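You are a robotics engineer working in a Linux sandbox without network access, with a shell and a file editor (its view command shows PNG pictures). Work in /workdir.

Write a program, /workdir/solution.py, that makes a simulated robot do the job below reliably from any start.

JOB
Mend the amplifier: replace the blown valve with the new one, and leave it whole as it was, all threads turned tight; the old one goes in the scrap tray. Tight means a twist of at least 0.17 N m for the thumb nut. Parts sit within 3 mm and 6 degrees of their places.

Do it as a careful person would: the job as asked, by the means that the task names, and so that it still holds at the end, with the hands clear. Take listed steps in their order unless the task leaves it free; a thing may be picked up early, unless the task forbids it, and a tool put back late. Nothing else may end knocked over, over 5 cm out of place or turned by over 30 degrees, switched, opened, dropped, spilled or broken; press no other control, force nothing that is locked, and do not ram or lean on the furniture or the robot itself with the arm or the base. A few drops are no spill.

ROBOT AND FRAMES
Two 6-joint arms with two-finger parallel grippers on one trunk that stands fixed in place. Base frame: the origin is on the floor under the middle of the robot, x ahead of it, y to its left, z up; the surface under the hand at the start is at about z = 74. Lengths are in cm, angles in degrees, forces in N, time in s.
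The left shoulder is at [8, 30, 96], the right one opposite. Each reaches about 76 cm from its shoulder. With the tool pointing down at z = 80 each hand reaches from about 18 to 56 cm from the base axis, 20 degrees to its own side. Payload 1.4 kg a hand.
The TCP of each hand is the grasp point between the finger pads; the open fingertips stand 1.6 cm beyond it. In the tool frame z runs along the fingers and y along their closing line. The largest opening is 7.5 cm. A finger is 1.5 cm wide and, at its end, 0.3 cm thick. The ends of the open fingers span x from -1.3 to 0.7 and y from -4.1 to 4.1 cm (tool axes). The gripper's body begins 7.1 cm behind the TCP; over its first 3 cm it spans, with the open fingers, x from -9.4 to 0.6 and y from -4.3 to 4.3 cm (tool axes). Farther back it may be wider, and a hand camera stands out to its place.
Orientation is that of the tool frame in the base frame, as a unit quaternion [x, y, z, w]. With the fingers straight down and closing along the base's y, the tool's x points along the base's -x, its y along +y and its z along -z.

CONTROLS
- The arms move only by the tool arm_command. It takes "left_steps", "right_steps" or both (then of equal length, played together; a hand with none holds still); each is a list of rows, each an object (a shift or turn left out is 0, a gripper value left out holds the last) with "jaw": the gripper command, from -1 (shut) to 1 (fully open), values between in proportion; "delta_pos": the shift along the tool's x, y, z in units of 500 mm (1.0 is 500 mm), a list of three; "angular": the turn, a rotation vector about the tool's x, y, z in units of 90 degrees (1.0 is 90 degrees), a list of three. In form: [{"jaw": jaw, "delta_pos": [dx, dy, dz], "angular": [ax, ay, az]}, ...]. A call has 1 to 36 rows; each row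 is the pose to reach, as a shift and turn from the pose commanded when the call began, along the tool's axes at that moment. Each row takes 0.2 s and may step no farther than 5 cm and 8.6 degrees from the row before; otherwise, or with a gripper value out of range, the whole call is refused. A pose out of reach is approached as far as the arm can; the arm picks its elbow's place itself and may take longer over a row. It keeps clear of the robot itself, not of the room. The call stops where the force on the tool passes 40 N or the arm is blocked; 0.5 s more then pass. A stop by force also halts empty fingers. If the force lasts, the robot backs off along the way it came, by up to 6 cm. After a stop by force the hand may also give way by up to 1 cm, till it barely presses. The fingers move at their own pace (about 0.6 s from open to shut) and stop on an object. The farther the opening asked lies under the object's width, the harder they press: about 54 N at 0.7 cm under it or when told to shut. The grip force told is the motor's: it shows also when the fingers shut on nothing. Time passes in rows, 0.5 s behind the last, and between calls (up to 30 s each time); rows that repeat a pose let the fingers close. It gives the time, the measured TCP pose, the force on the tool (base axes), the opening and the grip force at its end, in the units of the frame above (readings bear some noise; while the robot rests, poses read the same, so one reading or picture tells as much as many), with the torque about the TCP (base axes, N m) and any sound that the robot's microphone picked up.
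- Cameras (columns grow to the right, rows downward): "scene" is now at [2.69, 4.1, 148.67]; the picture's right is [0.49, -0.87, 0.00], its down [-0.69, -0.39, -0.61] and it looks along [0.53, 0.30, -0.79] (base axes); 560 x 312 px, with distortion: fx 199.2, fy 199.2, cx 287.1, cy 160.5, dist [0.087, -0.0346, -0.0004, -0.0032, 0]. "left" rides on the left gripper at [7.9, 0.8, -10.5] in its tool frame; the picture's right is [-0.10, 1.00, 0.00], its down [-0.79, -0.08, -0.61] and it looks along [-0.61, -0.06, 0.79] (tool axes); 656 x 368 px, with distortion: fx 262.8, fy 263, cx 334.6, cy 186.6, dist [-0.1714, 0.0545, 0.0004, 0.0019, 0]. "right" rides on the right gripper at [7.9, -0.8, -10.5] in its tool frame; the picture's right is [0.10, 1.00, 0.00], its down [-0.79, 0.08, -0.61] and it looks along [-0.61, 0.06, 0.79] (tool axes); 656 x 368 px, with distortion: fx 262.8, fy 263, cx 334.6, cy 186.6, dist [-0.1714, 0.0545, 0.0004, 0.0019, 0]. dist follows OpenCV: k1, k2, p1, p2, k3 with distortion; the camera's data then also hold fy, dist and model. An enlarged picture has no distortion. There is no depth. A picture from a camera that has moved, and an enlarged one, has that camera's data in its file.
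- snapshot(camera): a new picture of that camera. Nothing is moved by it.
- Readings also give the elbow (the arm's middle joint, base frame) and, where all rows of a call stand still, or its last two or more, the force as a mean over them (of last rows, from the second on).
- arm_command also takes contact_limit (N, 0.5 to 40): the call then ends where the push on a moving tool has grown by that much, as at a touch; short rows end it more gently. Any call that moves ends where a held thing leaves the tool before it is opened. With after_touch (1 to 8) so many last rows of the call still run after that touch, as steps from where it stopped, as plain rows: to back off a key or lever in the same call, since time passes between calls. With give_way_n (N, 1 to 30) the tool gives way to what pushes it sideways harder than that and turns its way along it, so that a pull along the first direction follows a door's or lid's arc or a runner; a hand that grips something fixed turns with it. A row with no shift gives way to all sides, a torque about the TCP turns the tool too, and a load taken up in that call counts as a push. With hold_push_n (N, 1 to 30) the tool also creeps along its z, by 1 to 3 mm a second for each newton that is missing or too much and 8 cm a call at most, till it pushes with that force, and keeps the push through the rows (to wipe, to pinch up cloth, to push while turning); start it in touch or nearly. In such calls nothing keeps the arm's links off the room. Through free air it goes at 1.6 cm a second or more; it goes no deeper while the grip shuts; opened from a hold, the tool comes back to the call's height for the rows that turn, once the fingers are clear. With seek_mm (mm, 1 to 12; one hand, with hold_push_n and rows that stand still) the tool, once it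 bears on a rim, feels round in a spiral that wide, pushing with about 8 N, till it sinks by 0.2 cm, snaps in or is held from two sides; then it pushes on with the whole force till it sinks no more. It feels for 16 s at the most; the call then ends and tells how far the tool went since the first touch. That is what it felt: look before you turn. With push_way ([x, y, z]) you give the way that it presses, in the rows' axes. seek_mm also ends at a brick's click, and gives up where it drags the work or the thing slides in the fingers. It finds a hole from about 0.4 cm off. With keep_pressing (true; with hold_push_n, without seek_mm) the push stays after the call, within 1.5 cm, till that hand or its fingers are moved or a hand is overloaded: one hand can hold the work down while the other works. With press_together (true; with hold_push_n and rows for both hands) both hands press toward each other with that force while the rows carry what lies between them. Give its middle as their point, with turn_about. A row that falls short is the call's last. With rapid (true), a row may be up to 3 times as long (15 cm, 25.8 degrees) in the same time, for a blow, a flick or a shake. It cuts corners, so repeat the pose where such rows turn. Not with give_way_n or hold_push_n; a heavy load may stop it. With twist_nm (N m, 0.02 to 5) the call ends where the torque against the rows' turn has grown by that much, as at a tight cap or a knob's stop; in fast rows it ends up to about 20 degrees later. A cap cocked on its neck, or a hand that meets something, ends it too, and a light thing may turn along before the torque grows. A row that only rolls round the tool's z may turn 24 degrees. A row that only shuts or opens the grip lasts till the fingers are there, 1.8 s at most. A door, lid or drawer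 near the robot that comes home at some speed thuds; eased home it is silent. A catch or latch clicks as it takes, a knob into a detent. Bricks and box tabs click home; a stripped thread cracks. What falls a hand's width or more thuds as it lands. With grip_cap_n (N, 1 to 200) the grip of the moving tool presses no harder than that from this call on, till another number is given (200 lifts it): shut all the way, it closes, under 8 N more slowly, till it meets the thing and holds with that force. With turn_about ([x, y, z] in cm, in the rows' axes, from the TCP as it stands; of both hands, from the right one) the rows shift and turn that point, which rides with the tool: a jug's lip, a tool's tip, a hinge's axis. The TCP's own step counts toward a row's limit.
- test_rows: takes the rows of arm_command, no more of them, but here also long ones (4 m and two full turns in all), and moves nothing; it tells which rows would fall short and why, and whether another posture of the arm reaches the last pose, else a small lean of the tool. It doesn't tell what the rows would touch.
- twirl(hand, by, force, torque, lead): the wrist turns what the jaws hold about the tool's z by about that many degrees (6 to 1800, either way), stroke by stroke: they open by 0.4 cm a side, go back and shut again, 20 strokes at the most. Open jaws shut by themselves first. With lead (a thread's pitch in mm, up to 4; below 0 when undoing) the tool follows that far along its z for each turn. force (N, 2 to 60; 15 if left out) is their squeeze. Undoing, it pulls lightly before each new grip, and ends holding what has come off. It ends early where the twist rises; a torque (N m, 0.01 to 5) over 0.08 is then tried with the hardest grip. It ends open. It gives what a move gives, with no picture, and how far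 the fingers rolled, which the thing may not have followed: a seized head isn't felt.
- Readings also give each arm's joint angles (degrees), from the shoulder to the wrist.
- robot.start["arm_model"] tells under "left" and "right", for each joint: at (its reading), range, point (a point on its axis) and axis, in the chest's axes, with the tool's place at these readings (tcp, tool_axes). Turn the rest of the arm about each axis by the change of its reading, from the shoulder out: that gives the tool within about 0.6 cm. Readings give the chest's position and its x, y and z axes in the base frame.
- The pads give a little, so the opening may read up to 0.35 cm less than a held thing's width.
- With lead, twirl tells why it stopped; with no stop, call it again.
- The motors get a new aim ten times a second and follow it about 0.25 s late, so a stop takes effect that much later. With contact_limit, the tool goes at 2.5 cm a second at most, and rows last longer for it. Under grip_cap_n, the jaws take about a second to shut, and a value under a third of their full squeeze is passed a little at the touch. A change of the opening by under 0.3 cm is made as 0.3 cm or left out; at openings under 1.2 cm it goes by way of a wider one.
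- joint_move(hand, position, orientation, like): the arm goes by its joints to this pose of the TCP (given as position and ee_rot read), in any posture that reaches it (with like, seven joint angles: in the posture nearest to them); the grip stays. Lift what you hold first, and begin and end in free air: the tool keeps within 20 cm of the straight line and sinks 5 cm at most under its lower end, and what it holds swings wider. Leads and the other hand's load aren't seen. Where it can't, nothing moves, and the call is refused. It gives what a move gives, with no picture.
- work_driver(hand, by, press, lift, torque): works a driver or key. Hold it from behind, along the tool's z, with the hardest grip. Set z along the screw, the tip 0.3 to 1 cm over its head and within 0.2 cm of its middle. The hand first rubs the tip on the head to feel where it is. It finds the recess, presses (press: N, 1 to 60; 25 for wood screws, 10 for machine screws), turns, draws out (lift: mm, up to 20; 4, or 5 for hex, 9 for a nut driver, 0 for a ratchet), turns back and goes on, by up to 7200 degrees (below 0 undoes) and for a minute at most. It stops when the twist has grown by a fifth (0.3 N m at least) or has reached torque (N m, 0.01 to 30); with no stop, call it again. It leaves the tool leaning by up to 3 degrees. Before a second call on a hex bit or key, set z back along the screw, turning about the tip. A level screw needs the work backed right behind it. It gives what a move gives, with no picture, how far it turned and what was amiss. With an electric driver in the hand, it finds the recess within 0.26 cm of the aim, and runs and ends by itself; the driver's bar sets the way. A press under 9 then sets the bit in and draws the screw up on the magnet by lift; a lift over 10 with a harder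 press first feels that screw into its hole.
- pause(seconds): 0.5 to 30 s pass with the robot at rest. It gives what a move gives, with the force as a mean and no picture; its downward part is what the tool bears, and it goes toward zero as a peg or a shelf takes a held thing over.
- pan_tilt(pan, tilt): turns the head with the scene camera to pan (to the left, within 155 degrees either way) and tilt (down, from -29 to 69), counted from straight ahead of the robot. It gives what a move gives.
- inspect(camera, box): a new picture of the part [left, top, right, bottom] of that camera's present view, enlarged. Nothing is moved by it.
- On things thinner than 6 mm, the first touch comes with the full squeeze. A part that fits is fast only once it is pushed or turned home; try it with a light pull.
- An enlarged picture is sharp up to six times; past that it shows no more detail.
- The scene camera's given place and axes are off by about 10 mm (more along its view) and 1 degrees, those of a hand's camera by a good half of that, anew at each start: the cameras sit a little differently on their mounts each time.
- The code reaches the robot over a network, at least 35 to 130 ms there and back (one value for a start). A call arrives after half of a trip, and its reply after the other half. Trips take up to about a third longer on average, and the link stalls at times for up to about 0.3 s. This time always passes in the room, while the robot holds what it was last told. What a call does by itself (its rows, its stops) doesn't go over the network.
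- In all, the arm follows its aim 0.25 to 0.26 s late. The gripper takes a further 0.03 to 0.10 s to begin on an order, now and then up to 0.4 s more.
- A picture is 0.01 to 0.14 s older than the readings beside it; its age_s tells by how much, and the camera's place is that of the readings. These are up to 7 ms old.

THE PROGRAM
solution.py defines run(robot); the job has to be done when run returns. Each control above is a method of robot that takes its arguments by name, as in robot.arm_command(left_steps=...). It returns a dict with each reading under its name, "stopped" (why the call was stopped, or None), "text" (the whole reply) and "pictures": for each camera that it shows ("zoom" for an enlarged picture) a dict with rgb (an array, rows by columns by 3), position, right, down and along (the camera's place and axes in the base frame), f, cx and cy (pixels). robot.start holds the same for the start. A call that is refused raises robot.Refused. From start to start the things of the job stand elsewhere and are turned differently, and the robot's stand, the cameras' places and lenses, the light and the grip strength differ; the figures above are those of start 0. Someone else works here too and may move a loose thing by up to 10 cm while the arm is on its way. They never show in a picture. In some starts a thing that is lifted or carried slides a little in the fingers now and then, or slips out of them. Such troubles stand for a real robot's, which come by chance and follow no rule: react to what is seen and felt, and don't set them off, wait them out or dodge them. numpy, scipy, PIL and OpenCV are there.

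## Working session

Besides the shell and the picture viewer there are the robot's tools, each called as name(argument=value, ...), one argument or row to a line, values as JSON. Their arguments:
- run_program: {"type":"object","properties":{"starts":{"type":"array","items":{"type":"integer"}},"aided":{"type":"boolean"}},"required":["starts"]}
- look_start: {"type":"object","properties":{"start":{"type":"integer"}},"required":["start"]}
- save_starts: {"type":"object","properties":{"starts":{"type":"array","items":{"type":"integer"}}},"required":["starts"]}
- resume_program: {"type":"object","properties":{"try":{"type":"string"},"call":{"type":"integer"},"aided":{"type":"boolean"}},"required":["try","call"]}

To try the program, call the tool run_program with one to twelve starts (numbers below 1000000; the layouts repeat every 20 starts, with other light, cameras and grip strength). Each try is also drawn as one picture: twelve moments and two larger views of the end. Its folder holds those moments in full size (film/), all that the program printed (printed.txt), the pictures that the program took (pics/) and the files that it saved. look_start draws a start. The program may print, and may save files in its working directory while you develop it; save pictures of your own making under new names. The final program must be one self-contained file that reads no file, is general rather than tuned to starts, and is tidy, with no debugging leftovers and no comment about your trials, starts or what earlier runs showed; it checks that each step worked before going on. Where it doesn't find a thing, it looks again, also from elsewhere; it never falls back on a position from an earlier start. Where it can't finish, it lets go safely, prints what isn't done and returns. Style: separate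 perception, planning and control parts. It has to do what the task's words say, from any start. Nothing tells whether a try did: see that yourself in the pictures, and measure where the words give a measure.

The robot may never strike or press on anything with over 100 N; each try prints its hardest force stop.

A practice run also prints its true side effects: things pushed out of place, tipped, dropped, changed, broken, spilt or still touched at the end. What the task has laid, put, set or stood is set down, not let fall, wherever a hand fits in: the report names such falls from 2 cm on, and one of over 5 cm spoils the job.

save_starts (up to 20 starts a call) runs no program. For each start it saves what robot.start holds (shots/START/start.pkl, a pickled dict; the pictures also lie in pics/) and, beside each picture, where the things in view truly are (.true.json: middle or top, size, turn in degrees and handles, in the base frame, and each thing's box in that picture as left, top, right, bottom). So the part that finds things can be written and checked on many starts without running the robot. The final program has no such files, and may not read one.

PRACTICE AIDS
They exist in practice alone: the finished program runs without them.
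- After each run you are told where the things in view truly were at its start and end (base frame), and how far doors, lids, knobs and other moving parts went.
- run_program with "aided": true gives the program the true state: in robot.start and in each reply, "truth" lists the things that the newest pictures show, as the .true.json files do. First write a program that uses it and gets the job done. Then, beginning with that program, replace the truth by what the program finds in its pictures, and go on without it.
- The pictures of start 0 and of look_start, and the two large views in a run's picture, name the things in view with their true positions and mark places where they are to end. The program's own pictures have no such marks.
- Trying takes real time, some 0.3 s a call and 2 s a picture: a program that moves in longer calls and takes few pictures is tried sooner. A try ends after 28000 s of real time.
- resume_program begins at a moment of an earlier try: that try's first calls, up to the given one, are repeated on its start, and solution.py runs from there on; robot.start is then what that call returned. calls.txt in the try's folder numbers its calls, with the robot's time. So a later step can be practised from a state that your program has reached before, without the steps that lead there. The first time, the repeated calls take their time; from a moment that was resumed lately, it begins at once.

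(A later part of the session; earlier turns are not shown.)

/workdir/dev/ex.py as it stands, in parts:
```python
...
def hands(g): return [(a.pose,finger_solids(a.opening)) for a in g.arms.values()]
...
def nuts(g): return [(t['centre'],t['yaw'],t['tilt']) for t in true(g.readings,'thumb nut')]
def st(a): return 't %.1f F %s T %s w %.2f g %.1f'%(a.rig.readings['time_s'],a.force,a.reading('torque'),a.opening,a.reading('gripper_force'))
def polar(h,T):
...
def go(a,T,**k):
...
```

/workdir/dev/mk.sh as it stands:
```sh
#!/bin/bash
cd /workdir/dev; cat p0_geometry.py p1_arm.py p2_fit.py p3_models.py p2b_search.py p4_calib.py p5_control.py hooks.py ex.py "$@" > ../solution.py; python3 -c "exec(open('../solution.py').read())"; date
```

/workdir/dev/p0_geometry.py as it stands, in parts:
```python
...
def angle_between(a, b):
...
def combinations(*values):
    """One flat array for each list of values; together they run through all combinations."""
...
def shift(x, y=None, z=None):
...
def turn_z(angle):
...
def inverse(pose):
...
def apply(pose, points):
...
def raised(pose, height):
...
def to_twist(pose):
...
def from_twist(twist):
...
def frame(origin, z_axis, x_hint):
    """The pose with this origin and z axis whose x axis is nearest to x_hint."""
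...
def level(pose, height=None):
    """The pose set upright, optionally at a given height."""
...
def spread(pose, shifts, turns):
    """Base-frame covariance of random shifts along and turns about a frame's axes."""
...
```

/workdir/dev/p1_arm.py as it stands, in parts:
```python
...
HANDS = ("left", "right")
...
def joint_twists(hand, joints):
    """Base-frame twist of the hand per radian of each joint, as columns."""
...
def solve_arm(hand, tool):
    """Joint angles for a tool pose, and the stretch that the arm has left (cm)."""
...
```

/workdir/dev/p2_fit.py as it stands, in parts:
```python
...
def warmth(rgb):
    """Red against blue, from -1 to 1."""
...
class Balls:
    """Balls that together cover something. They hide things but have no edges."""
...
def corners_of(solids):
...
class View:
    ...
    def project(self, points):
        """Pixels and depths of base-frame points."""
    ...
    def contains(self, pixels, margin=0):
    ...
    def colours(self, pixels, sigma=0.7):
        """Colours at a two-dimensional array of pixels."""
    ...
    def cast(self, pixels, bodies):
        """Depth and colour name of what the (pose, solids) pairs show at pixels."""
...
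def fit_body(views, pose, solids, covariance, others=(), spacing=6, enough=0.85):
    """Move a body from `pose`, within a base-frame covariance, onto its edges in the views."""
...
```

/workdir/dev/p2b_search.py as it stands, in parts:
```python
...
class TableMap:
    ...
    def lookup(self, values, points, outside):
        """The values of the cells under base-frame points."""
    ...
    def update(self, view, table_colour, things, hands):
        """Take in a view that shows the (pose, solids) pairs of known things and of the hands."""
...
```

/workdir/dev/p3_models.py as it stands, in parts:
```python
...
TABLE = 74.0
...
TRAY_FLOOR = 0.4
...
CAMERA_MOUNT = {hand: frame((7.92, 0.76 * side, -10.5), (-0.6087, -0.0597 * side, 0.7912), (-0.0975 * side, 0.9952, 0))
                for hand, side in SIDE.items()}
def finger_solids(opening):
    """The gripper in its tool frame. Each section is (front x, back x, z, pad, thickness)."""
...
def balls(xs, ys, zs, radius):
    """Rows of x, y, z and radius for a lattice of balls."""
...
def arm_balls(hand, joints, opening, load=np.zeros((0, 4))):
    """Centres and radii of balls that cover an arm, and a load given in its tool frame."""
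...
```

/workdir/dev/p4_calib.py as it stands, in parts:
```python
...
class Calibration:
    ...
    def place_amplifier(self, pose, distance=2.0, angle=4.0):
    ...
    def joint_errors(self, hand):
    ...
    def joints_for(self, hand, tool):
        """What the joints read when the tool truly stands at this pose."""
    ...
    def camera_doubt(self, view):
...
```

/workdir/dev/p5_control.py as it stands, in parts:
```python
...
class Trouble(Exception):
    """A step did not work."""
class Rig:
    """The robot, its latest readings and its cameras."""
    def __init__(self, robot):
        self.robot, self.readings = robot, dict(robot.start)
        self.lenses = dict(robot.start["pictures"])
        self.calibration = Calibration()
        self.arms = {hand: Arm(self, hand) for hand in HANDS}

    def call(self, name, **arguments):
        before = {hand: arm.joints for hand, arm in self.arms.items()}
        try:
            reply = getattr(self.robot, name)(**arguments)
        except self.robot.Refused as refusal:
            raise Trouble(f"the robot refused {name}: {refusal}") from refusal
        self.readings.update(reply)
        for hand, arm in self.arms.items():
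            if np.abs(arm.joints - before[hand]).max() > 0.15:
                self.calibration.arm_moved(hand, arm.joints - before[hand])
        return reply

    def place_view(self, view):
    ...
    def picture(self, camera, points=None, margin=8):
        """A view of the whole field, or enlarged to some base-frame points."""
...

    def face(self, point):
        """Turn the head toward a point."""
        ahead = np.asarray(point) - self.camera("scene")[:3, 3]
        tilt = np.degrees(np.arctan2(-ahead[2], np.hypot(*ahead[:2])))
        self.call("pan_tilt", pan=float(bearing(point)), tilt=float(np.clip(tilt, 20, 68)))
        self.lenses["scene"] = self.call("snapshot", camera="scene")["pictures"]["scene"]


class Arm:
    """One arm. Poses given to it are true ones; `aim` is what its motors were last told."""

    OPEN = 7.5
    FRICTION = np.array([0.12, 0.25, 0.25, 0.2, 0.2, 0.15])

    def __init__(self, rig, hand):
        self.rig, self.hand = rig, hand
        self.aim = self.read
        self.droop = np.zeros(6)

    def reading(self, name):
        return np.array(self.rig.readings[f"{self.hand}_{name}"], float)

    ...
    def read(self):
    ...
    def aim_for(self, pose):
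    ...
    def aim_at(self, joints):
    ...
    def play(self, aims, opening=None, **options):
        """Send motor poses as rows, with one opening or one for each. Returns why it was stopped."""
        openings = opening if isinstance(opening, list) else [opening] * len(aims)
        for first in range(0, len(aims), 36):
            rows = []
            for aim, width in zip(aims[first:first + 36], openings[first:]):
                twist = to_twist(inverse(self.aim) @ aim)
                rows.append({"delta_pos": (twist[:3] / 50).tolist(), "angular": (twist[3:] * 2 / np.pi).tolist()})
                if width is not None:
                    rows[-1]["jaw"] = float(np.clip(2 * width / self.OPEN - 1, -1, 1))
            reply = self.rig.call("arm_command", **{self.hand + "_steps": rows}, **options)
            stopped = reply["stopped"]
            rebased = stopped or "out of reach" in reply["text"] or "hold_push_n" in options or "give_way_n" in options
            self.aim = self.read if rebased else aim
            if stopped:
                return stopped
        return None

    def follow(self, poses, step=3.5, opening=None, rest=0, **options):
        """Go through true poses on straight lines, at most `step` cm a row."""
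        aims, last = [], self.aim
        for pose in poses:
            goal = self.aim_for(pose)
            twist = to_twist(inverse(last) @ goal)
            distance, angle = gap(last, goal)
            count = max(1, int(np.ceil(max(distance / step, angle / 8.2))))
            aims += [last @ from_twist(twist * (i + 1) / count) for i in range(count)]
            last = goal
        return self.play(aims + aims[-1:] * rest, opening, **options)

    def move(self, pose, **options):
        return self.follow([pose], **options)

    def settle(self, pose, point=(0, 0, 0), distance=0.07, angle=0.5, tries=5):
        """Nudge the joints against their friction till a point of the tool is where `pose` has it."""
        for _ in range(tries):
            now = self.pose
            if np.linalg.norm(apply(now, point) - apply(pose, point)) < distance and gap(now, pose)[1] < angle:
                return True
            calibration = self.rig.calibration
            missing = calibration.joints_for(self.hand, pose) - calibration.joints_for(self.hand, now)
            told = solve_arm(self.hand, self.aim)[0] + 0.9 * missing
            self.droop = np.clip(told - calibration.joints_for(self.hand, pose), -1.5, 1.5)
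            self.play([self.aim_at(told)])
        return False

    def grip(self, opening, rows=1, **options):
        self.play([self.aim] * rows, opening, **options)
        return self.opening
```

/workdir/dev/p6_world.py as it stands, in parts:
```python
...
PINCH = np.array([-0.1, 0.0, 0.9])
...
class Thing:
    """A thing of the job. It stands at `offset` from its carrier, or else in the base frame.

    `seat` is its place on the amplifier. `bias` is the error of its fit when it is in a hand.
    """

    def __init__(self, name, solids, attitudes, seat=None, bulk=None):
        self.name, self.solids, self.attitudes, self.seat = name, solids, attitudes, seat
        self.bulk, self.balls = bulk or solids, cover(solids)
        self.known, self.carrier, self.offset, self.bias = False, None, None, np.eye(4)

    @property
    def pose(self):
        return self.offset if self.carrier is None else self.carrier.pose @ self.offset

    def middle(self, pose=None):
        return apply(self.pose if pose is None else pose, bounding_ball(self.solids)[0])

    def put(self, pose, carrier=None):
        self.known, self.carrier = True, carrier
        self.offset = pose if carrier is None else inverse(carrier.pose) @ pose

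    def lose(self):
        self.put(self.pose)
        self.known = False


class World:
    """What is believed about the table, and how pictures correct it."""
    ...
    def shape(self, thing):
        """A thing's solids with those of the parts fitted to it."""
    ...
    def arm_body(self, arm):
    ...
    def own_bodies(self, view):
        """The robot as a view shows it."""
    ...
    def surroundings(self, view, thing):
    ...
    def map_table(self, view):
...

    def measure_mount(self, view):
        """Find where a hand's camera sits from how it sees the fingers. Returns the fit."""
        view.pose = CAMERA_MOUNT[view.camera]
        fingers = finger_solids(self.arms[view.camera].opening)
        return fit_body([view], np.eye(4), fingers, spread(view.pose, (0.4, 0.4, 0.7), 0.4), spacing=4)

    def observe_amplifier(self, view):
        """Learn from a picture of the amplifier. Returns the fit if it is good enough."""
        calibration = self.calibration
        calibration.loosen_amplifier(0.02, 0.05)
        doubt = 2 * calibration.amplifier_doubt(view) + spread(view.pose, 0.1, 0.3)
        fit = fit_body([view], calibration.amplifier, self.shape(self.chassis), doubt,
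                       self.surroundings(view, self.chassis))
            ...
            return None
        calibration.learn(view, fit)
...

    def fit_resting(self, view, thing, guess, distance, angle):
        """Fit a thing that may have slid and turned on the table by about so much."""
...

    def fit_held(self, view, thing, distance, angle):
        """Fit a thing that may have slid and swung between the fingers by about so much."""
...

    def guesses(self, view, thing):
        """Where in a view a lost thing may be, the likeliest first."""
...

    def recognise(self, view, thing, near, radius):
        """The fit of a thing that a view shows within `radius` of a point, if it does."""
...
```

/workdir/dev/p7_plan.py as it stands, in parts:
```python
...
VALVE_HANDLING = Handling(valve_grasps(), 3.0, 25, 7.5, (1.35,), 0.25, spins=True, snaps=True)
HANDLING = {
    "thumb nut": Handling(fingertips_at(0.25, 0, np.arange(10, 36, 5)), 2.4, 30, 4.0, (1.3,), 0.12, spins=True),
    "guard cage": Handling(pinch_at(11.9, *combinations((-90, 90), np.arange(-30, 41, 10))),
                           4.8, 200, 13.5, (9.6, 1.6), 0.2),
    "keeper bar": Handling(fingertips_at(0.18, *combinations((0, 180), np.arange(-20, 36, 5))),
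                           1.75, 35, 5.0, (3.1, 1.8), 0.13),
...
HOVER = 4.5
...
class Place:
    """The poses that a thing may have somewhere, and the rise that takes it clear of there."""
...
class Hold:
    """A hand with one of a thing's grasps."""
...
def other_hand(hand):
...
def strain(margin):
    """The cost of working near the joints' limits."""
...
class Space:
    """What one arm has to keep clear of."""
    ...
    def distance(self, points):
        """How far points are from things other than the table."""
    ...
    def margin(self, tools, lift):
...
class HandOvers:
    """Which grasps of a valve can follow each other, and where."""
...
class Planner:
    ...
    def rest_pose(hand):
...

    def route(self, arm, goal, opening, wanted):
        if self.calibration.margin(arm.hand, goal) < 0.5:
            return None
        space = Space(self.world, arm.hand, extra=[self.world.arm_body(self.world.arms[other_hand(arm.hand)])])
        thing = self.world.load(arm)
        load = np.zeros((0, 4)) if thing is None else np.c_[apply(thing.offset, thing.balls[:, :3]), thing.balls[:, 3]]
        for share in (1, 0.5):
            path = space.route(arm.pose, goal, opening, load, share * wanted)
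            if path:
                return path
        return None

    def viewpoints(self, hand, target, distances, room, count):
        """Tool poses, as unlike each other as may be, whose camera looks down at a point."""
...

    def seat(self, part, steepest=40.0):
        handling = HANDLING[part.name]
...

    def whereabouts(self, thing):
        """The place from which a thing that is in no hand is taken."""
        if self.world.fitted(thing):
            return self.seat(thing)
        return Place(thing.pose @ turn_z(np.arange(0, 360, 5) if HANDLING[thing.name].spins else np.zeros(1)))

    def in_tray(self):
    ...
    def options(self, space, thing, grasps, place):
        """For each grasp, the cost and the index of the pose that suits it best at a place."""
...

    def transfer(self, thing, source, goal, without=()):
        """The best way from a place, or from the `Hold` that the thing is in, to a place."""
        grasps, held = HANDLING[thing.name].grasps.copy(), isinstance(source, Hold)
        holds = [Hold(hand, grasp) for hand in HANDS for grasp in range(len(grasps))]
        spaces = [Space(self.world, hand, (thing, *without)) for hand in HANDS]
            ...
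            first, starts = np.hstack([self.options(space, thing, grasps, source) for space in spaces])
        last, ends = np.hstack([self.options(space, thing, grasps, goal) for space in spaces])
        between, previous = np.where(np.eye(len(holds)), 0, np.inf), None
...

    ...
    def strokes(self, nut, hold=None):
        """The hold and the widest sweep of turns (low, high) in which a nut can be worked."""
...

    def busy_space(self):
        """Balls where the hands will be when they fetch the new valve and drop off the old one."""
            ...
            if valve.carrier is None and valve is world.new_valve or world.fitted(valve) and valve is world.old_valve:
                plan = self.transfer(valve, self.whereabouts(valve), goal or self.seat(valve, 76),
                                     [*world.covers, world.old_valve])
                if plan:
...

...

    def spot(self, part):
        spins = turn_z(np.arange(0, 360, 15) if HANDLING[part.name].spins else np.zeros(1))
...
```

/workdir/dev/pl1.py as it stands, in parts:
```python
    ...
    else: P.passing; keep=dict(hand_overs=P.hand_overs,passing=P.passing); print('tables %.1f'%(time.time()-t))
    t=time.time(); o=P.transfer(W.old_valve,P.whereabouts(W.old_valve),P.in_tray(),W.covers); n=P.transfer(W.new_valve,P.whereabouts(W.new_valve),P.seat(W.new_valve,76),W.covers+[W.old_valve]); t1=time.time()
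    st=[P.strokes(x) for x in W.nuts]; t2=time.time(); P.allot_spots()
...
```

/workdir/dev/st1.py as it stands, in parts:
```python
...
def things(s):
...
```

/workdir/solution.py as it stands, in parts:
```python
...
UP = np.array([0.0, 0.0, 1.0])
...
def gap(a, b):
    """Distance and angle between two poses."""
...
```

View /workdir/pics/a.png

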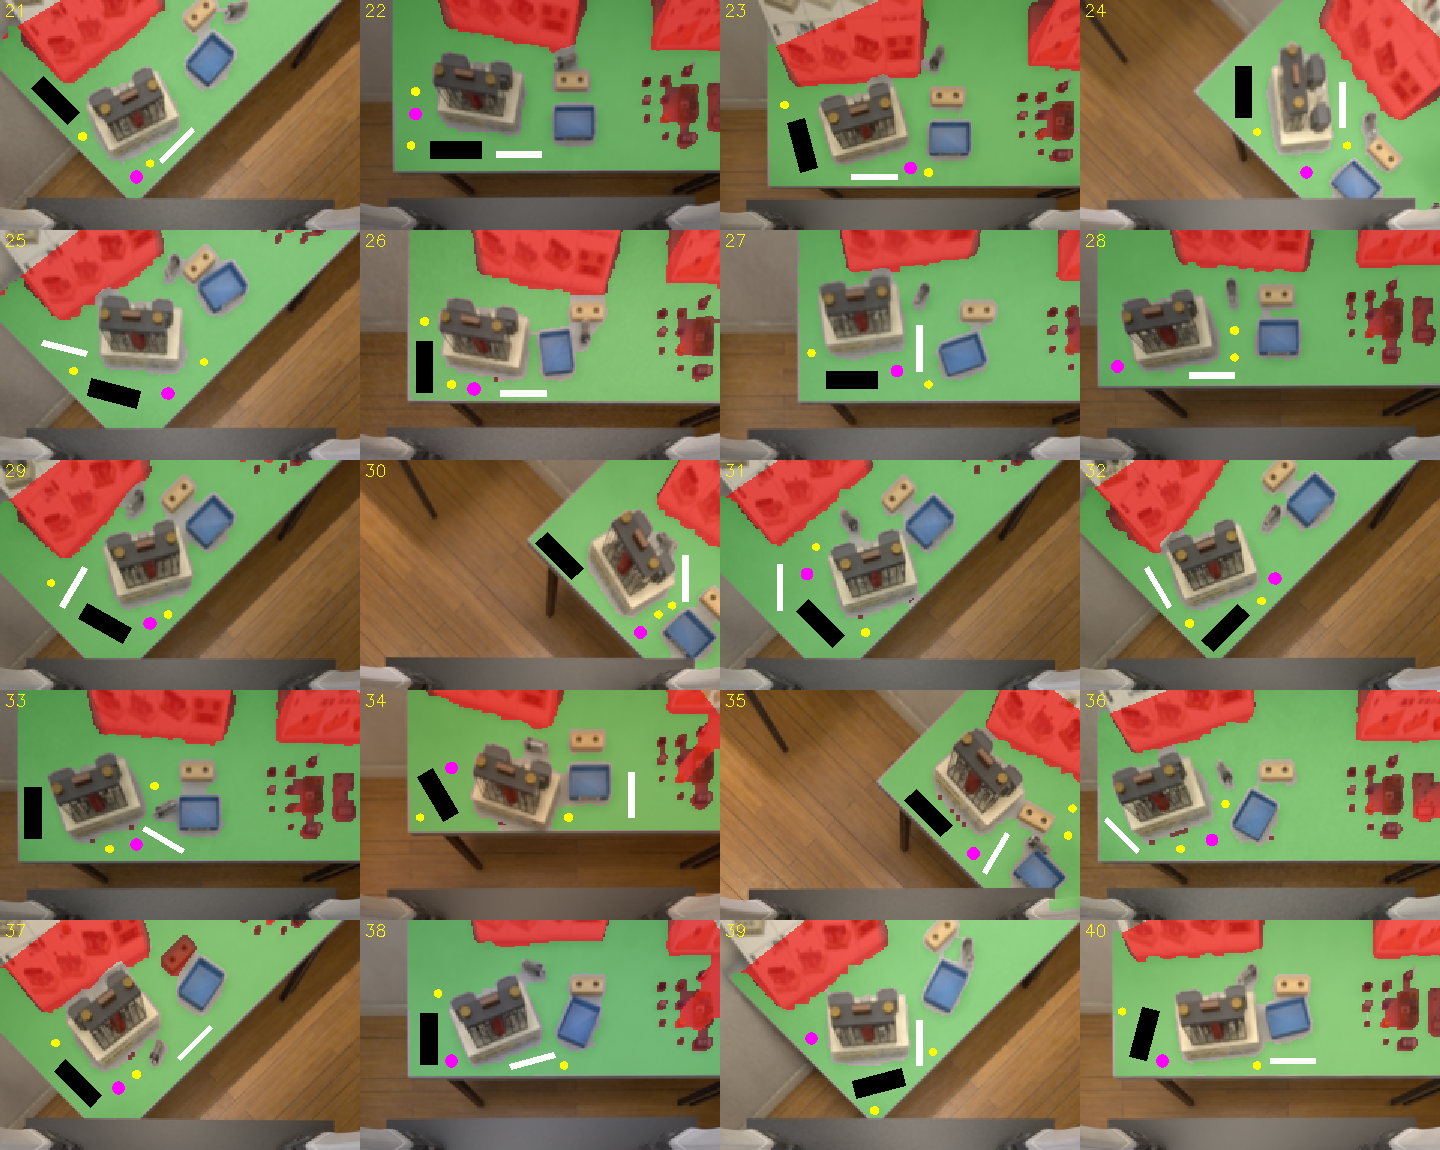

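```bash
cd /workdir/dev; python3 - <<'E'
s=open('p7_plan.py').read()
a=s.index('    def busy_space(self):'); b=s.index('    def spot(self, part):')
s=s[:a]+'''    def fetching_arm(self):
        """Balls where an arm will be when it picks up the new valve."""
        world, valve = self.world, self.world.new_valve
        plan = valve.known and valve.carrier is None and self.transfer(
            valve, self.whereabouts(valve), self.socket(), [*world.covers, world.old_valve])
        if not plan:
            return None
        hand, tool = plan.holds[0].hand, plan.start @ VALVE_HANDLING.grasps[plan.holds[0].grasp]
        return Balls(*arm_balls(hand, solve_arm(hand, tool)[0], 7.5))

    def hold_for(self, part):
        """The hold in which a cover comes off the amplifier."""
        world = self.world
        if not world.fitted(part):
            return Hold(part.carrier.hand, part.grasp)
        if part in world.nuts:
            return (self.strokes(part) or [None])[0]
        outer, grasps = world.covers[:world.covers.index(part) + 1], HANDLING[part.name].grasps
        costs = np.array([self.options(Space(world, hand, outer), part, grasps, self.seat(part))[0] for hand in HANDS])
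        side, grasp = np.unravel_index(costs.argmin(), costs.shape)
        return Hold(HANDS[side], grasp)

    def allot_spots(self):
        """Choose a spot on the bare table for each cover that is not lying there yet."""
        world, table, centre = self.world, self.world.table, self.world.chassis.pose[:3, 3]
        free = ndimage.distance_transform_edt(table.bare, table.CELL)
        points = table.points[::2, ::2][(free > 2)[::2, ::2]]
        points = points[np.linalg.norm(points - centre, axis=1) < 42]
        lattice = (shift(points)[:, None] @ turn_z(np.arange(0, 360, 15))).reshape(-1, 4, 4)
        fetching_arm, taken, self.spots = self.fetching_arm(), [], {}
        for part in (world.cage, world.shield, world.bar, *world.nuts):
            hold = None if part.carrier is None else self.hold_for(part)
            if hold is None:
                continue
            space, grasp = Space(world, hold.hand, [part], taken), HANDLING[part.name].grasps[hold.grasp]
            footprint = part.balls[part.balls[:, 2] == part.balls[0, 2]]
            room = table.lookup(free, apply(lattice, footprint[:, :3]), 0).min(1) - footprint[0, 3]
            poses, room = lattice[room > 0.6], room[room > 0.6]
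            costs = strain(space.margin(poses @ grasp, HOVER) - 3)
            poses, room, costs = (values[np.isfinite(costs)] for values in (poses, room, costs))
            centres = apply(poses, footprint[:, :3])
            room = np.minimum(room, space.distance(centres).min(1) - footprint[0, 3])
            costs += 0.6 * np.maximum(4.5 - room, 0) ** 2 + 0.12 * np.linalg.norm(poses[:, :3, 3] - centre, axis=1)
            costs += np.abs(solve_arm(hold.hand, poses @ grasp)[0][:, 5]) / 90
            if fetching_arm:
                tops = (centres + UP * np.ptp(part.balls[:, 2])).reshape(-1, 3)
                costs += 5 * np.clip(7 - fetching_arm.distance(tops).reshape(centres.shape[:2]).min(1), 0, 5)
            place = Place(poses[room > 0.6], costs=costs[room > 0.6])
            if len(place.poses):
                cost, index = self.options(space, part, grasp[None], place)
                if np.isfinite(cost[0]):
                    self.spots[part] = place.poses[index[0]]
                    taken.append((self.spots[part], part.bulk))

'''+s[b:]
s=s.replace('''    def whereabouts(self, thing):
        """The place from which a thing that is in no hand is taken."""
        if self.world.fitted(thing):
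            return self.seat(thing)
        return Place(thing.pose @ turn_z(np.arange(0, 360, 5) if HANDLING[thing.name].spins else np.zeros(1)))
''','''    def socket(self):
        """The new valve's seat, for any hand that can put it in."""
        return self.seat(self.world.new_valve, 76.0)

    def whereabouts(self, thing):
        """The `Hold` that a thing is in, or the place from which it can be taken."""
        if thing.carrier in self.world.arms.values():
            return Hold(thing.carrier.hand, thing.grasp)
        handling = HANDLING[thing.name]
        poses = thing.pose @ turn_z(np.arange(0, 360, 5) if handling.spins else np.zeros(1))
        return Place(poses, handling.lift, steepest=41.0) if self.world.fitted(thing) else Place(poses)
''')
s=s.replace("def seat(self, part, steepest=40.0)","def seat(self, part, steepest=41.0)")
s=s.replace('''    def transfer(self, thing, source, goal, without=()):
        """The best way from a place, or from the `Hold` that the thing is in, to a place."""
        grasps, held = HANDLING[thing.name].grasps.copy(), isinstance(source, Hold)
''','''    def transfer(self, thing, goal, without=(), liked=None):
        """The best way to take a thing from where it is to a place, or None."""
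        source = self.whereabouts(thing)
        grasps, held = HANDLING[thing.name].grasps.copy(), isinstance(source, Hold)
''')
s=s.replace('''        last, ends = np.hstack''','''            first -= [6 * (hold == liked) for hold in holds]
        last, ends = np.hstack''')
s=s.replace('''self.transfer(
            valve, self.whereabouts(valve), self.socket(), [*world.covers, world.old_valve])''','''self.transfer(valve, self.socket(), [*world.covers, world.old_valve])''')
s=s.replace('''    def route(self, arm, goal, opening, wanted):
        if self.calibration.margin(arm.hand, goal) < 0.5:
            return None
        space = Space(self.world, arm.hand, extra=[self.world.arm_body(self.world.arms[other_hand(arm.hand)])])
        thing = self.world.load(arm)
        load = np.zeros((0, 4)) if thing is None else np.c_[apply(thing.offset, thing.balls[:, :3]), thing.balls[:, 3]]
        for share in (1, 0.5):
            path = space.route(arm.pose, goal, opening, load, share * wanted)
            if path:
                return path
        return None
''','''    def space_and_load(self, arm):
        """What an arm has to keep clear of right now, and balls for what it carries."""
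        space = Space(self.world, arm.hand, extra=[self.world.arm_body(self.world.arms[other_hand(arm.hand)])])
        thing = self.world.load(arm)
        if thing is None:
            return space, np.zeros((0, 4))
        return space, np.column_stack([apply(thing.offset, thing.balls[:, :3]), thing.balls[:, 3]])

    def route(self, arm, goal, opening, wanted):
        if self.calibration.margin(arm.hand, goal) < 0.5:
            return None
        space, load = self.space_and_load(arm)
        return space.route(arm.pose, goal, opening, load, wanted) or space.route(arm.pose, goal, opening, load, wanted / 2)

    def way_out(self, arm):
        """The nearest pose with some room, straight above or behind the hand."""
        space, load = self.space_and_load(arm)
        rises = np.arange(0, 15.0, 2)
        tools = np.concatenate([raised(arm.pose, rises), arm.pose @ shift(0, 0, -rises[:5])])
        room = space.room(tools, arm.opening, load)
        worth = np.minimum(room, 2.5) - 0.04 * np.r_[rises, 2 * rises[:5]]
        return tools[np.argmax(np.where(self.calibration.margin(arm.hand, tools) > 0.5, worth, -np.inf))]

    def pressing(self, part):
        """The hold, and the part's pose for it, that suit a firm push best."""
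        place, grasps = self.whereabouts(part), HANDLING[part.name].grasps
        place.lift = HOVER + 1
        costs, poses = np.hstack([self.options(Space(self.world, hand, [part]), part, grasps, place) for hand in HANDS])
        best = costs.argmin()
        if not np.isfinite(costs[best]):
            return None
        return Hold(HANDS[best // len(grasps)], best % len(grasps)), place.poses[int(poses[best])]
''')
s+='''

class HoleSearch:
    """Where a hole may be, given the tries that have missed it."""

    def __init__(self, centre, capture):
        offsets = np.column_stack(combinations(*[np.linspace(-4, 4, 25) * capture] * 2))
        square = (offsets ** 2).sum(1) / capture ** 2
        self.points, self.capture = centre + offsets, capture
        self.belief = np.exp(-square / 1.5) + 0.05 * np.exp(-square / 10)

    def reached_from(self, points):
        return np.exp(-(cdist(points, self.points) / self.capture) ** 4)

    def best(self):
        return self.points[np.argmax(self.reached_from(self.points) @ self.belief)]

    def missed(self, point):
        self.belief *= 1 - 0.85 * self.reached_from([point])[0]
'''
open('p7_plan.py','w').write(s)

s=open('p6_world.py').read()
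s=s.replace('''    `seat` is its place on the amplifier. `bias` is the error of its fit when it is in a hand.
''','''    `seat` is its place on the amplifier, `grasp` the number of its latest grasp, and `bias`
    the error, in the tool's frame, of its fit when it is in a hand.
''')
s=s.replace('''        self.known, self.carrier, self.offset, self.bias = False, None, None, np.eye(4)
''','''        self.known, self.carrier, self.offset = False, None, None
        self.grasp, self.bias = None, np.eye(4)
''')
a=s.index('    def measure_mount'); b=s.index('    def observe_amplifier')
s=s[:a]+'''    def fit_fingers(self, view, before=None):
        """Fit the fingers in their own camera's view, going on from an earlier fit."""
        view.pose = CAMERA_MOUNT[view.camera]
        pose, doubt = np.eye(4), spread(view.pose, (0.4, 0.4, 0.7), 0.4)
        if before:
            pose, doubt = before.pose, 2 * before.covariance + 0.003 * doubt
        return fit_body([view], pose, finger_solids(self.arms[view.camera].opening), doubt, spacing=4)

'''+s[b:]
a=s.index('    def fit_held'); b=s.index('    def guesses')
s=s[:a]+'''    def fit_gripped(self, view, thing, distance, angle):
        """Fit a thing that may have slid and swung between the fingers by about so much."""
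        tool = self.arms[view.camera].pose
        freedom = spread(tool @ shift(PINCH), (distance, 0.04, distance), (0.4, angle, 0.4))
        bias = tool @ thing.bias @ inverse(tool)
        fit = fit_body([view], bias @ thing.pose, thing.solids, freedom, self.surroundings(view, thing), spacing=5)
        fit.pose = inverse(bias) @ fit.pose
        return fit

    def fit_seated(self, view, part):
        """Fit a part that should be sitting on its seat."""
        pose = self.chassis.pose @ part.seat @ level(inverse(self.chassis.pose) @ part.pose, 0) * 1
        pose[:3, 3] = (self.chassis.pose @ part.seat)[:3, 3]
        freedom = spread(shift(part.middle(pose)), (0.12, 0.12, 0.5), (1.5, 1.5, 1.5))
        return fit_body([view], pose, part.solids, freedom, self.surroundings(view, part), spacing=5)

    def tray_is_filled(self, view):
        """Whether something covers a part of the tray's floor."""
        x, y = combinations(np.linspace(-5.5, 5.5, 34), np.linspace(-4, 4, 25))
        pixels, depth = view.project(apply(self.tray.pose, np.column_stack([x, y, 0 * x + TRAY_FLOOR])))
        seen = view.contains(pixels) & (view.cast(pixels, self.own_bodies(view))[0] > depth)
        return (warmth(view.colours(pixels[None])[0][seen]) > -0.08).sum() > 20

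'''+s[b:]
s=s.replace('''        pose = self.chassis.pose @ part.seat @ level(inverse(self.chassis.pose) @ part.pose, 0) * 1
        pose[:3, 3] = (self.chassis.pose @ part.seat)[:3, 3]
''','''        pose = self.chassis.pose @ part.seat
''')
open('p6_world.py','w').write(s)

s=open('p5_control.py').read()
s=s.replace('''        self.lenses = dict(robot.start["pictures"])
''','''        self.lenses, self.sounds = dict(robot.start["pictures"]), ""
''')
s=s.replace('''        self.readings.update(reply)
''','''        self.readings.update(reply)
        self.sounds += str(reply.get("heard") or "")
''')
a=s.index('    def face(self'); b=s.index('class Arm:')
s=s[:a]+'''    def overview(self, pan):
        """Turn the head and take a picture of its whole field."""
        self.call("pan_tilt", pan=pan, tilt=57.0)
        self.lenses["scene"] = self.call("snapshot", camera="scene")["pictures"]["scene"]
        return self.picture("scene")


'''+s[b:]
s=s.replace('''    FRICTION = np.array([0.12, 0.25, 0.25, 0.2, 0.2, 0.15])
''','''    STIFFNESS = np.array([80, 80, 80, 10, 10, 10])  # N m per radian
''')
s=s.replace('''    @property
    def pose(self):''','''    @property
    def true_joints(self):
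        return self.joints + self.rig.calibration.joint_errors(self.hand)

    @property
    def pose(self):''')
s=s.replace('''    @property
    def force(self):
        return self.reading("contact_force")

''','')
s=s.replace("with one opening or one for each. Returns why it was stopped.","with one opening or one for each.")
a=s.index('            stopped = reply["stopped"]'); b=s.index('    def follow(')
s=s[:a]+'''            self.aim = self.read if reply["stopped"] or "out of reach" in reply["text"] else aim
            if reply["stopped"]:
                raise Trouble(f"the {self.hand} arm was stopped ({reply['stopped']})")

'''+s[b:]
s=s.replace("        return self.play(aims + aims[-1:] * rest, opening, **options)","        self.play(aims + aims[-1:] * rest, opening, **options)")
s=s.replace("        return self.follow([pose], **options)","        self.follow([pose], **options)")
s=s.replace('''            if np.linalg.norm(apply(now, point) - apply(pose, point)) < distance and gap(now, pose)[1] < angle:
                return True
''','''            if np.linalg.norm(apply(now, point) - apply(pose, point)) < distance and gap(now, pose)[1] < angle:
                return
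''').replace('''            self.play([self.aim_at(told)])
        return False
''','''            self.play([self.aim_at(told)])

    def relax(self):
        """Stop pressing on whatever the hand touches."""
        self.droop = np.zeros(6)
        self.move(self.pose, step=0.5)

    def push(self, pose, point, force):
        """Press down with a force at a base-frame point, without letting the tool leave `pose`."""
        joints = self.rig.calibration.joints_for(self.hand, pose)
        torques = joint_twists(self.hand, joints).T @ np.r_[-force * UP, np.cross(point, -force * UP)] / 100
        told = np.linspace(solve_arm(self.hand, self.aim)[0], joints + np.degrees(torques / self.STIFFNESS), 5)
        self.play([self.aim_at(joints) for joints in told[[1, 2, 3, 4, 4, 4]]])
''')
a=s.index('    def grip(self')
s=s[:a]+'''    def close(self, force):
        self.play([self.aim], 0, grip_cap_n=force)

    def open(self, opening):
        """Open the fingers, and wait till they have let go."""
        for _ in range(3):
            self.play([self.aim], opening)
            if self.opening > opening - 0.45:
                return
        raise Trouble(f"the {self.hand} hand does not open")

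    def grips(self, width):
        return abs(self.opening - width) < 0.5 and self.reading("gripper_force") > 4
'''
open('p5_control.py','w').write(s)
E
cat > p8_skills.py <<'E'


# =============================================================================
# Control: moving about and looking
# =============================================================================

def required(plan, purpose):
    if plan is None:
        raise Trouble(f"found no way to {purpose}")
    return plan


class Lookout:
    """Moves the arms through free air and keeps the world up to date from pictures."""

    def __init__(self, rig):
        self.rig, self.arms, self.calibration = rig, rig.arms, rig.calibration
        self.world = World(rig.calibration, rig.arms)
        self.planner = Planner(self.world)

    def travel(self, arm, goal, opening=None, room=2.4):
        path = self.planner.route(arm, goal, max(arm.opening, opening or 0), room)
        arm.droop = np.zeros(6)
        arm.follow(required(path, f"move the {arm.hand} hand there"), step=4.8, opening=opening)

    def rest(self, arm, room=3.5):
        if gap(arm.pose, self.planner.rest_pose(arm.hand))[0] > 4:
            self.travel(arm, self.planner.rest_pose(arm.hand), room=room)

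    def engage(self, hand):
        """A hand's arm, with the other arm out of its way."""
        self.rest(self.arms[other_hand(hand)])
        return self.arms[hand]

    def picture_of(self, camera, thing, pose=None, margin=8):
        corners = corners_of(self.world.shape(thing))
        return self.rig.picture(camera, apply(thing.pose if pose is None else pose, corners), margin)

    def measure_mount(self, arm):
        """Find where a hand's camera sits from how it sees the fingers at different openings."""
        fit, good = None, 0
        for opening in (7.5, 3.0, 5.0, 4.0):
            if abs(arm.opening - opening) > 0.3:
                arm.play([arm.aim] * 2, opening)
            view = self.rig.picture(arm.hand, apply(arm.pose, [(1, -6, -4), (1, 6, -4), (0, 0, 3)]))
            latest = self.world.fit_fingers(view, fit)
            if latest.support > 0.6:
                fit, good = latest, good + 1
            if good == 2:
                break
        if fit:
            self.calibration.mount[arm.hand] = inverse(fit.pose) @ CAMERA_MOUNT[arm.hand]

    def calibrate(self, arm):
        """Learn an arm's errors by looking at the amplifier from several sides."""
        target, good = apply(self.world.chassis.pose, (0, 2, 11)), 0
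        for tool in self.planner.viewpoints(arm.hand, target, (24, 30, 37, 45), 6, 6):
            self.travel(arm, tool, Arm.OPEN, room=5.5)
            good += self.sight_amplifier(arm.hand)
            if good == 3:
                return
        if not good:
            raise Trouble(f"the {arm.hand} hand's camera does not find the amplifier")

    def sight_amplifier(self, camera):
        return self.world.observe_amplifier(self.picture_of(camera, self.world.chassis)) is not None

    def need_amplifier(self, arm):
        if not self.sight_amplifier(arm.hand):
            raise Trouble("the amplifier is not where it was")

    def sight(self, camera, thing):
        """Correct the place of a thing on the table."""
        view = self.picture_of(camera, thing, margin=25)
        fit = self.world.fit_resting(view, thing, thing.pose, 0.6, 4)
        if fit.support < 0.8:
            near = self.world.recognise(view, thing, thing.middle(), 4)
            fit = max(fit, near or fit, key=lambda one: one.support)
        if fit.support < 0.55:
            thing.lose()
            raise Trouble(f"the {thing.name} is not where it was")
        thing.put(fit.pose)

    def sight_load(self, arm, thing):
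        """Correct where a thing sits in the hand."""
        view = self.picture_of(arm.hand, thing, margin=25)
        fit = self.world.fit_gripped(view, thing, 0.25, 2.5)
        if fit.support < 0.75:
            wide = self.world.fit_gripped(view, thing, 0.8, 12)
            fit = wide if wide.support > fit.support + 0.1 else fit
        if fit.support > 0.5:
            thing.put(fit.pose, arm)

    def outlooks(self, thorough):
        """Views of the table: from the head, then from the hands."""
        for pan in (0.0, 30.0, -30.0) if thorough else (0.0,):
            yield self.rig.overview(pan)
        for y, x in zip(*combinations((0, 25, -25), (40, 65))) if thorough and self.world.chassis.known else ():
            arm = self.arms["left" if y > 0 else "right"]
            if self.world.load(arm) is None:
                for tool in self.planner.viewpoints(arm.hand, np.array([x, y, TABLE]), (38, 45), 5, 1):
                    self.travel(self.engage(arm.hand), tool, Arm.OPEN, room=4)
                    yield self.rig.picture(arm.hand)

    def find_in(self, view, thing):
        """Look closely at the likeliest places in a view for a lost thing."""
        for guess in self.world.guesses(view, thing):
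            close = self.picture_of(view.camera, thing, guess, margin=14)
            fit = self.world.recognise(close, thing, thing.middle(guess) if thing is not self.world.chassis
                                       else guess[:3, 3], 2.5)
            if fit and thing is self.world.chassis:
                self.calibration.place_amplifier(fit.pose)
                thing.known = self.world.observe_amplifier(close) is not None
            elif fit:
                thing.put(fit.pose)
            if thing.known:
                return

    def survey(self, needed, optional=()):
        """Find the things that are lost, and map the table."""
        for number, view in enumerate(self.outlooks(thorough=bool(needed))):
            if number == 0 and self.world.chassis.known:
                self.world.chassis.known = self.sight_amplifier("scene")
            for thing in [*needed, *optional] if number == 0 else needed:
                if not thing.known:
                    self.find_in(self.rig.place_view(view), thing)
            if number == 0:
                self.world.map_table(self.rig.place_view(view))
            if all(thing.known for thing in needed):
                return
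        raise Trouble("cannot find the " + " and the ".join(thing.name for thing in needed if not thing.known))


# =============================================================================
# Control: handling the parts
# =============================================================================

class Hands(Lookout):
    """Grasps, carries, sets down and mates parts."""

    def grasp(self, thing, hold, pose):
        """Close a hand on a thing. Returns False if it has to be planned anew."""
        handling, arm, fitted = HANDLING[thing.name], self.engage(hold.hand), self.world.fitted(thing)
        grasp = handling.grasps[hold.grasp]
        thing.put(pose, thing.carrier)
        self.travel(arm, raised(pose @ grasp, HOVER), handling.opening)
        for _ in range(2):
            before = thing.pose
            if fitted:
                self.need_amplifier(arm)
            else:
                self.sight(arm.hand, thing)
            if (np.array(gap(pose @ grasp, thing.pose @ grasp)) > (1.6, 7)).any():
                return False
            if gap(before @ grasp, thing.pose @ grasp)[0] < 0.5:
                break
            arm.move(raised(thing.pose @ grasp, HOVER - 1), step=1)
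        tool = thing.pose @ grasp
        arm.move(raised(tool, 2.2), step=1.2)
        arm.settle(raised(tool, 2.2), PINCH, 0.2, 1.5, tries=2)
        arm.move(tool, step=0.8)
        if gap(arm.pose, tool)[0] > 0.9:
            raise Trouble(f"something keeps the fingers from the {thing.name}")
        arm.settle(tool, PINCH, 0.1, 1.0, tries=3)
        arm.close(handling.force)
        if not arm.grips(handling.width):
            raise Trouble(f"the fingers missed the {thing.name}")
        thing.grasp = hold.grasp
        return True

    def learn_bias(self, arm, part):
        """A gripped part on its seat is at a known place, which shows how its fit errs."""
        part.bias = np.eye(4)
        if self.sight_amplifier(arm.hand):
            fit = self.world.fit_gripped(self.picture_of(arm.hand, part, margin=25), part, 0.25, 2.5)
            if fit.support > 0.6 and np.linalg.norm(part.middle(fit.pose) - part.middle()) < 0.6:
                part.bias = inverse(arm.pose) @ fit.pose @ inverse(part.pose) @ arm.pose

    def take_over(self, arm, thing, pose=None):
        """Note that a thing now rides with a hand, whose pads have centred and squared it."""
        grasp = shift(-PINCH) @ inverse(HANDLING[thing.name].grasps[thing.grasp])
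        slip = shift(-PINCH) @ inverse(arm.pose) @ (thing.pose if pose is None else pose) @ inverse(grasp)
        x, _, z, _, swing, _ = to_twist(slip)
        thing.put(arm.pose @ shift(PINCH) @ from_twist([x, 0, z, 0, swing, 0]) @ grasp, arm)

    def lift(self, arm, thing):
        """Take a gripped thing straight up off the table or the amplifier."""
        handling, tool = HANDLING[thing.name], arm.pose
        height = handling.lift if self.world.fitted(thing) else HOVER
        if self.world.fitted(thing) and handling.snaps:
            for force in (8, 13, 18, 24, 30):
                arm.push(tool, thing.pose[:3, 3], -force)
                if arm.pose[2, 3] > tool[2, 3] + 0.9:
                    break
            else:
                arm.relax()
                raise Trouble(f"the {thing.name} does not come out")
        self.take_over(arm, thing, arm.pose @ inverse(tool) @ thing.pose)
        arm.move(raised(tool, max(2.0, arm.pose[2, 3] - tool[2, 3])), step=0.6)
        arm.move(raised(tool, height), step=1.2)
        if not arm.grips(handling.width) or arm.pose[2, 3] < tool[2, 3] + height - 1.2:
            raise Trouble(f"the {thing.name} did not come along")

    def hand_over(self, valve, giving, taking):
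        giver, taker = self.arms[giving.hand], self.arms[taking.hand]
        grasp, back = VALVE_HANDLING.grasps[taking.grasp], shift(0, 0, -HandOvers.BACK)
        self.sight_load(giver, valve)
        pose, spin = required(self.planner.hand_over(valve, giving, taking), f"pass the {valve.name} across")
        self.travel(giver, pose @ inverse(valve.offset))
        self.travel(taker, valve.pose @ spin @ grasp @ back, VALVE_HANDLING.opening + 0.4)
        view = self.picture_of(taker.hand, valve, margin=30)
        doubt = self.calibration.camera_doubt(view) + spread(shift(valve.middle()), 0.35, 2)
        fit = fit_body([view], valve.pose, valve.solids, doubt, self.world.surroundings(view, valve), spacing=5)
        pose = (fit.pose if fit.support > 0.6 else valve.pose) @ spin
        taker.move(pose @ grasp @ shift(0, 0, -3), step=1.2)
        taker.settle(pose @ grasp @ shift(0, 0, -3), PINCH, 0.15, 1.5, tries=2)
        taker.move(pose @ grasp, step=0.8)
        taker.settle(pose @ grasp, PINCH, 0.12, 1.5, tries=2)
        taker.close(VALVE_HANDLING.force)
        if not taker.grips(VALVE_HANDLING.width):
            raise Trouble(f"the {taker.hand} hand missed the {valve.name}")
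        valve.grasp, valve.bias = taking.grasp, np.eye(4)
        self.take_over(taker, valve, pose)
        giver.open(VALVE_HANDLING.opening)
        giver.move(giver.pose @ back, step=1.2)
        if not taker.grips(VALVE_HANDLING.width):
            raise Trouble(f"the {valve.name} slipped")

    def bring(self, thing, place, liked=None):
        """Get a thing into a hand that can put it at a place. Returns that arm and the pose."""
        for _ in range(8):
            plan = required(self.planner.transfer(thing, place(), liked=liked), f"move the {thing.name}")
            arm = self.arms[plan.holds[0].hand]
            if thing.carrier is arm and len(plan.holds) == 1:
                return self.engage(arm.hand), plan.end
            if thing.carrier is arm:
                self.hand_over(thing, *plan.holds[:2])
            elif self.grasp(thing, plan.holds[0], plan.start):
                if self.world.fitted(thing):
                    self.learn_bias(arm, thing)
                self.lift(arm, thing)
        raise Trouble(f"cannot get the {thing.name} in hand")

    def release(self, arm, thing, carrier=None):
        """Let go of a thing where it stands and raise the hand clear of it."""
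        arm.relax()
        thing.put(thing.pose, carrier)
        arm.open(HANDLING[thing.name].opening)
        arm.move(raised(arm.pose, HOVER), step=1.2)

    def set_down(self, arm, thing, pose):
        """Lower a thing from just above its place till it is borne, and let go."""
        tool = pose @ inverse(thing.offset)
        arm.move(raised(tool, 1.2), step=1.2)
        lag = arm.pose[2, 3] - tool[2, 3] - 1.2
        if lag > 0.9:
            raise Trouble(f"something lies where the {thing.name} was to go")
        for depth in (0.55, 1.1, 1.7, 2.3):
            arm.move(raised(tool, -depth - lag), step=0.4, rest=1)
            if arm.pose[2, 3] - tool[2, 3] + depth > 0.35:
                self.release(arm, thing)
                return
        raise Trouble(f"nothing bears the {thing.name}")

    def mate(self, arm, part, pose, bottom=0.0):
        """Feel a part down onto its seat, or to `bottom` above it. The hand keeps its grip."""
        handling, chassis = HANDLING[part.name], self.world.chassis
        seat = inverse(chassis.pose) @ pose

        def tool(aside, height):
            return chassis.pose @ shift(*aside, height) @ seat @ inverse(part.offset)

        def place():
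            x, y, z = (inverse(chassis.pose) @ part.pose)[:3, 3] - seat[:3, 3]
            return np.array([x, y]), z

        def line_up(aside, height):
            arm.move(tool(aside, height), step=0.6)
            arm.settle(tool(aside, height), part.offset[:3, 3], 0.4 * handling.capture, 0.6, tries=4)

        self.travel(arm, tool((0, 0), handling.lift))
        self.need_amplifier(arm)
        self.sight_load(arm, part)
        aside, height, misses = np.zeros(2), handling.lift, 0
        stops, search = [catch + 0.4 for catch in handling.catches], HoleSearch(aside, handling.capture)
        arm.move(tool(aside, height), step=1)
        while True:
            aim = max(height - 1.4, stops[0] if stops else bottom - 0.6)
            arm.move(tool(aside, aim), step=0.7 if stops and not misses else 0.35, rest=1)
            at, reached = place()
            if not stops and reached < (bottom + handling.catches[-1]) / 2 and aim < bottom:
                break
            if reached > aim + 0.6:
                misses += 1
                if misses > 14:
                    raise Trouble(f"the {part.name} does not go on")
                search.missed(at)
                aside, height = search.best(), reached + 0.4
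                line_up(aside, height)
                continue
            height = aim
            if stops and aim == stops[0]:
                stops.pop(0)
                if misses:
                    aside, misses = at, 0
                elif len(stops) == len(handling.catches) - 1 or handling.lift - aim > 8:
                    self.sight_amplifier(arm.hand)
                search = HoleSearch(aside, handling.capture)
                line_up(aside, height)
        arm.relax()
        part.put(chassis.pose @ shift(0, 0, bottom) @ seat, chassis)

    def press_home(self, arm, part):
        """Push a gripped part down till it snaps in, or at least withstands a light pull."""
        tool, foot, self.rig.sounds = arm.pose, part.pose[:3, 3], ""
        arm.close(40)
        for force in (12, 21, 27, 32, 36):
            arm.push(tool, foot, force)
            if "snap" in self.rig.sounds:
                break
        arm.push(tool, foot, 0)
        if "snap" not in self.rig.sounds:
            tool = arm.pose
            arm.push(tool, foot, -5)
            risen = arm.pose[2, 3] - tool[2, 3]
            arm.push(tool, foot, 3)
            if risen > 0.3:
                raise Trouble(f"the {part.name} did not snap in")

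    def check_seated(self, arm, part):
        """See that a part sits on its seat."""
        self.need_amplifier(arm)
        fit = self.world.fit_seated(self.picture_of(arm.hand, part, margin=20), part)
        off = np.linalg.norm(part.middle(fit.pose) - part.middle(self.world.chassis.pose @ part.seat))
        if fit.support < 0.5 or off > 0.6:
            part.lose()
            raise Trouble(f"the {part.name} does not sit right")


# =============================================================================
# Control: turning a thumb nut
# =============================================================================

class Wrench:
    """A hand at a thumb nut. Spins count counter-clockwise, in the nut's seat frame."""

    PITCH, FREE = 0.1, 0.6
    GENTLE, FIRM, TIGHT = 15, 200, 0.28

    def __init__(self, arm, chassis, nut, grasp, low, high):
        self.arm, self.chassis, self.nut = arm, chassis, nut
        self.handling = HANDLING[nut.name]
        self.grasp, self.low, self.high = self.handling.grasps[grasp], low, high
        self.middle = self.spin = (low + high) / 2
        self.height = 0.0

    def nut_pose(self, spin=None):
        return self.chassis.pose @ self.nut.seat @ shift(0, 0, self.height) @ turn_z(self.spin if spin is None else spin)

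    def sweep(self, end, threaded):
        """Motor poses for a turn to a spin, following the thread or not."""
        aims, count = [], int(np.ceil(abs(end - self.spin) / 24))
        for spin in np.linspace(self.spin, end, count + 1)[1:]:
            self.height = np.clip(self.height + threaded * self.PITCH * (spin - self.spin) / 360, 0, self.FREE)
            self.spin = spin
            aims.append(self.arm.aim_for(self.nut_pose() @ self.grasp))
        return aims

    def stroke(self, start, end, force):
        """Go to `start` with open fingers, unless already there, and turn the nut to `end`."""
        back = [self.arm.aim] * 2 + self.sweep(start, False) if start != self.spin else []
        here = [self.arm.aim_for(self.nut_pose() @ self.grasp)]
        back, forth = back + here * bool(back), here * 3 + self.sweep(end, True)
        self.arm.play(back + forth, [self.handling.opening - 0.2] * len(back) + [0] * len(forth),
                      rapid=True, grip_cap_n=force)
        self.nut.put(self.nut_pose(), self.chassis)
        if not self.arm.grips(self.handling.width):
            raise Trouble("the fingers lost the thumb nut")
        return abs(end - start) / 360

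    def comes_off(self):
        """Pull lightly."""
        tool = self.arm.pose
        self.arm.move(raised(tool, 1.2), step=0.4, rest=1)
        if self.arm.pose[2, 3] > tool[2, 3] + 0.6:
            return True
        self.arm.move(tool, step=0.4)
        return False

    def twist(self, force):
        """The torque that a short clockwise turn from a fresh grip meets, beyond the joints' friction."""
        self.arm.open(self.handling.opening - 0.2)
        self.arm.play(self.sweep(self.middle + 22, False) + self.sweep(self.middle + 12, False), rapid=True)
        friction = self.arm.reading("torque")[2]
        self.arm.close(force)
        self.arm.follow([self.nut_pose(self.middle - 12) @ self.grasp], rest=1)
        self.spin = self.middle - 12
        return self.arm.reading("torque")[2] - friction


# =============================================================================
# The job
# =============================================================================

class Repair(Hands):
    """The steps of the job. Each goes on from whatever state its thing is in."""

    ATTEMPTS = 5

    def __init__(self, rig):
        super().__init__(rig)
        self.holds = {}

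    def steps(self):
        world = self.world
        steps = [("finding the parts", self.prepare, None)]
        steps += [(f"taking off the {part.name}", self.take_off, part) for part in world.covers]
        steps += [("scrapping the blown valve", self.scrap, world.old_valve)]
        steps += [(f"fitting the {part.name}", self.fit_part, part) for part in (world.new_valve, *world.covers[:1:-1])]
        steps += [("tightening a thumb nut", self.fit_nut, nut) for nut in world.nuts[::-1]]
        return steps + [("checking the amplifier", self.finish, None)]

    def wake(self):
        """Raise the hands from wherever they start, and move them out of the head's view."""
        for arm in self.arms.values():
            rises = np.arange(0, 12.1, 2)
            arm.move(raised(arm.pose, rises[self.calibration.margin(arm.hand, raised(arm.pose, rises)) > 0].max(initial=0)))
            self.measure_mount(arm)
            self.rest(arm)

    def prepare(self, _):
        world = self.world
        self.survey([world.chassis])
        for arm in self.arms.values():
            self.calibrate(self.engage(arm.hand))
        for arm in self.arms.values():
            self.rest(arm)
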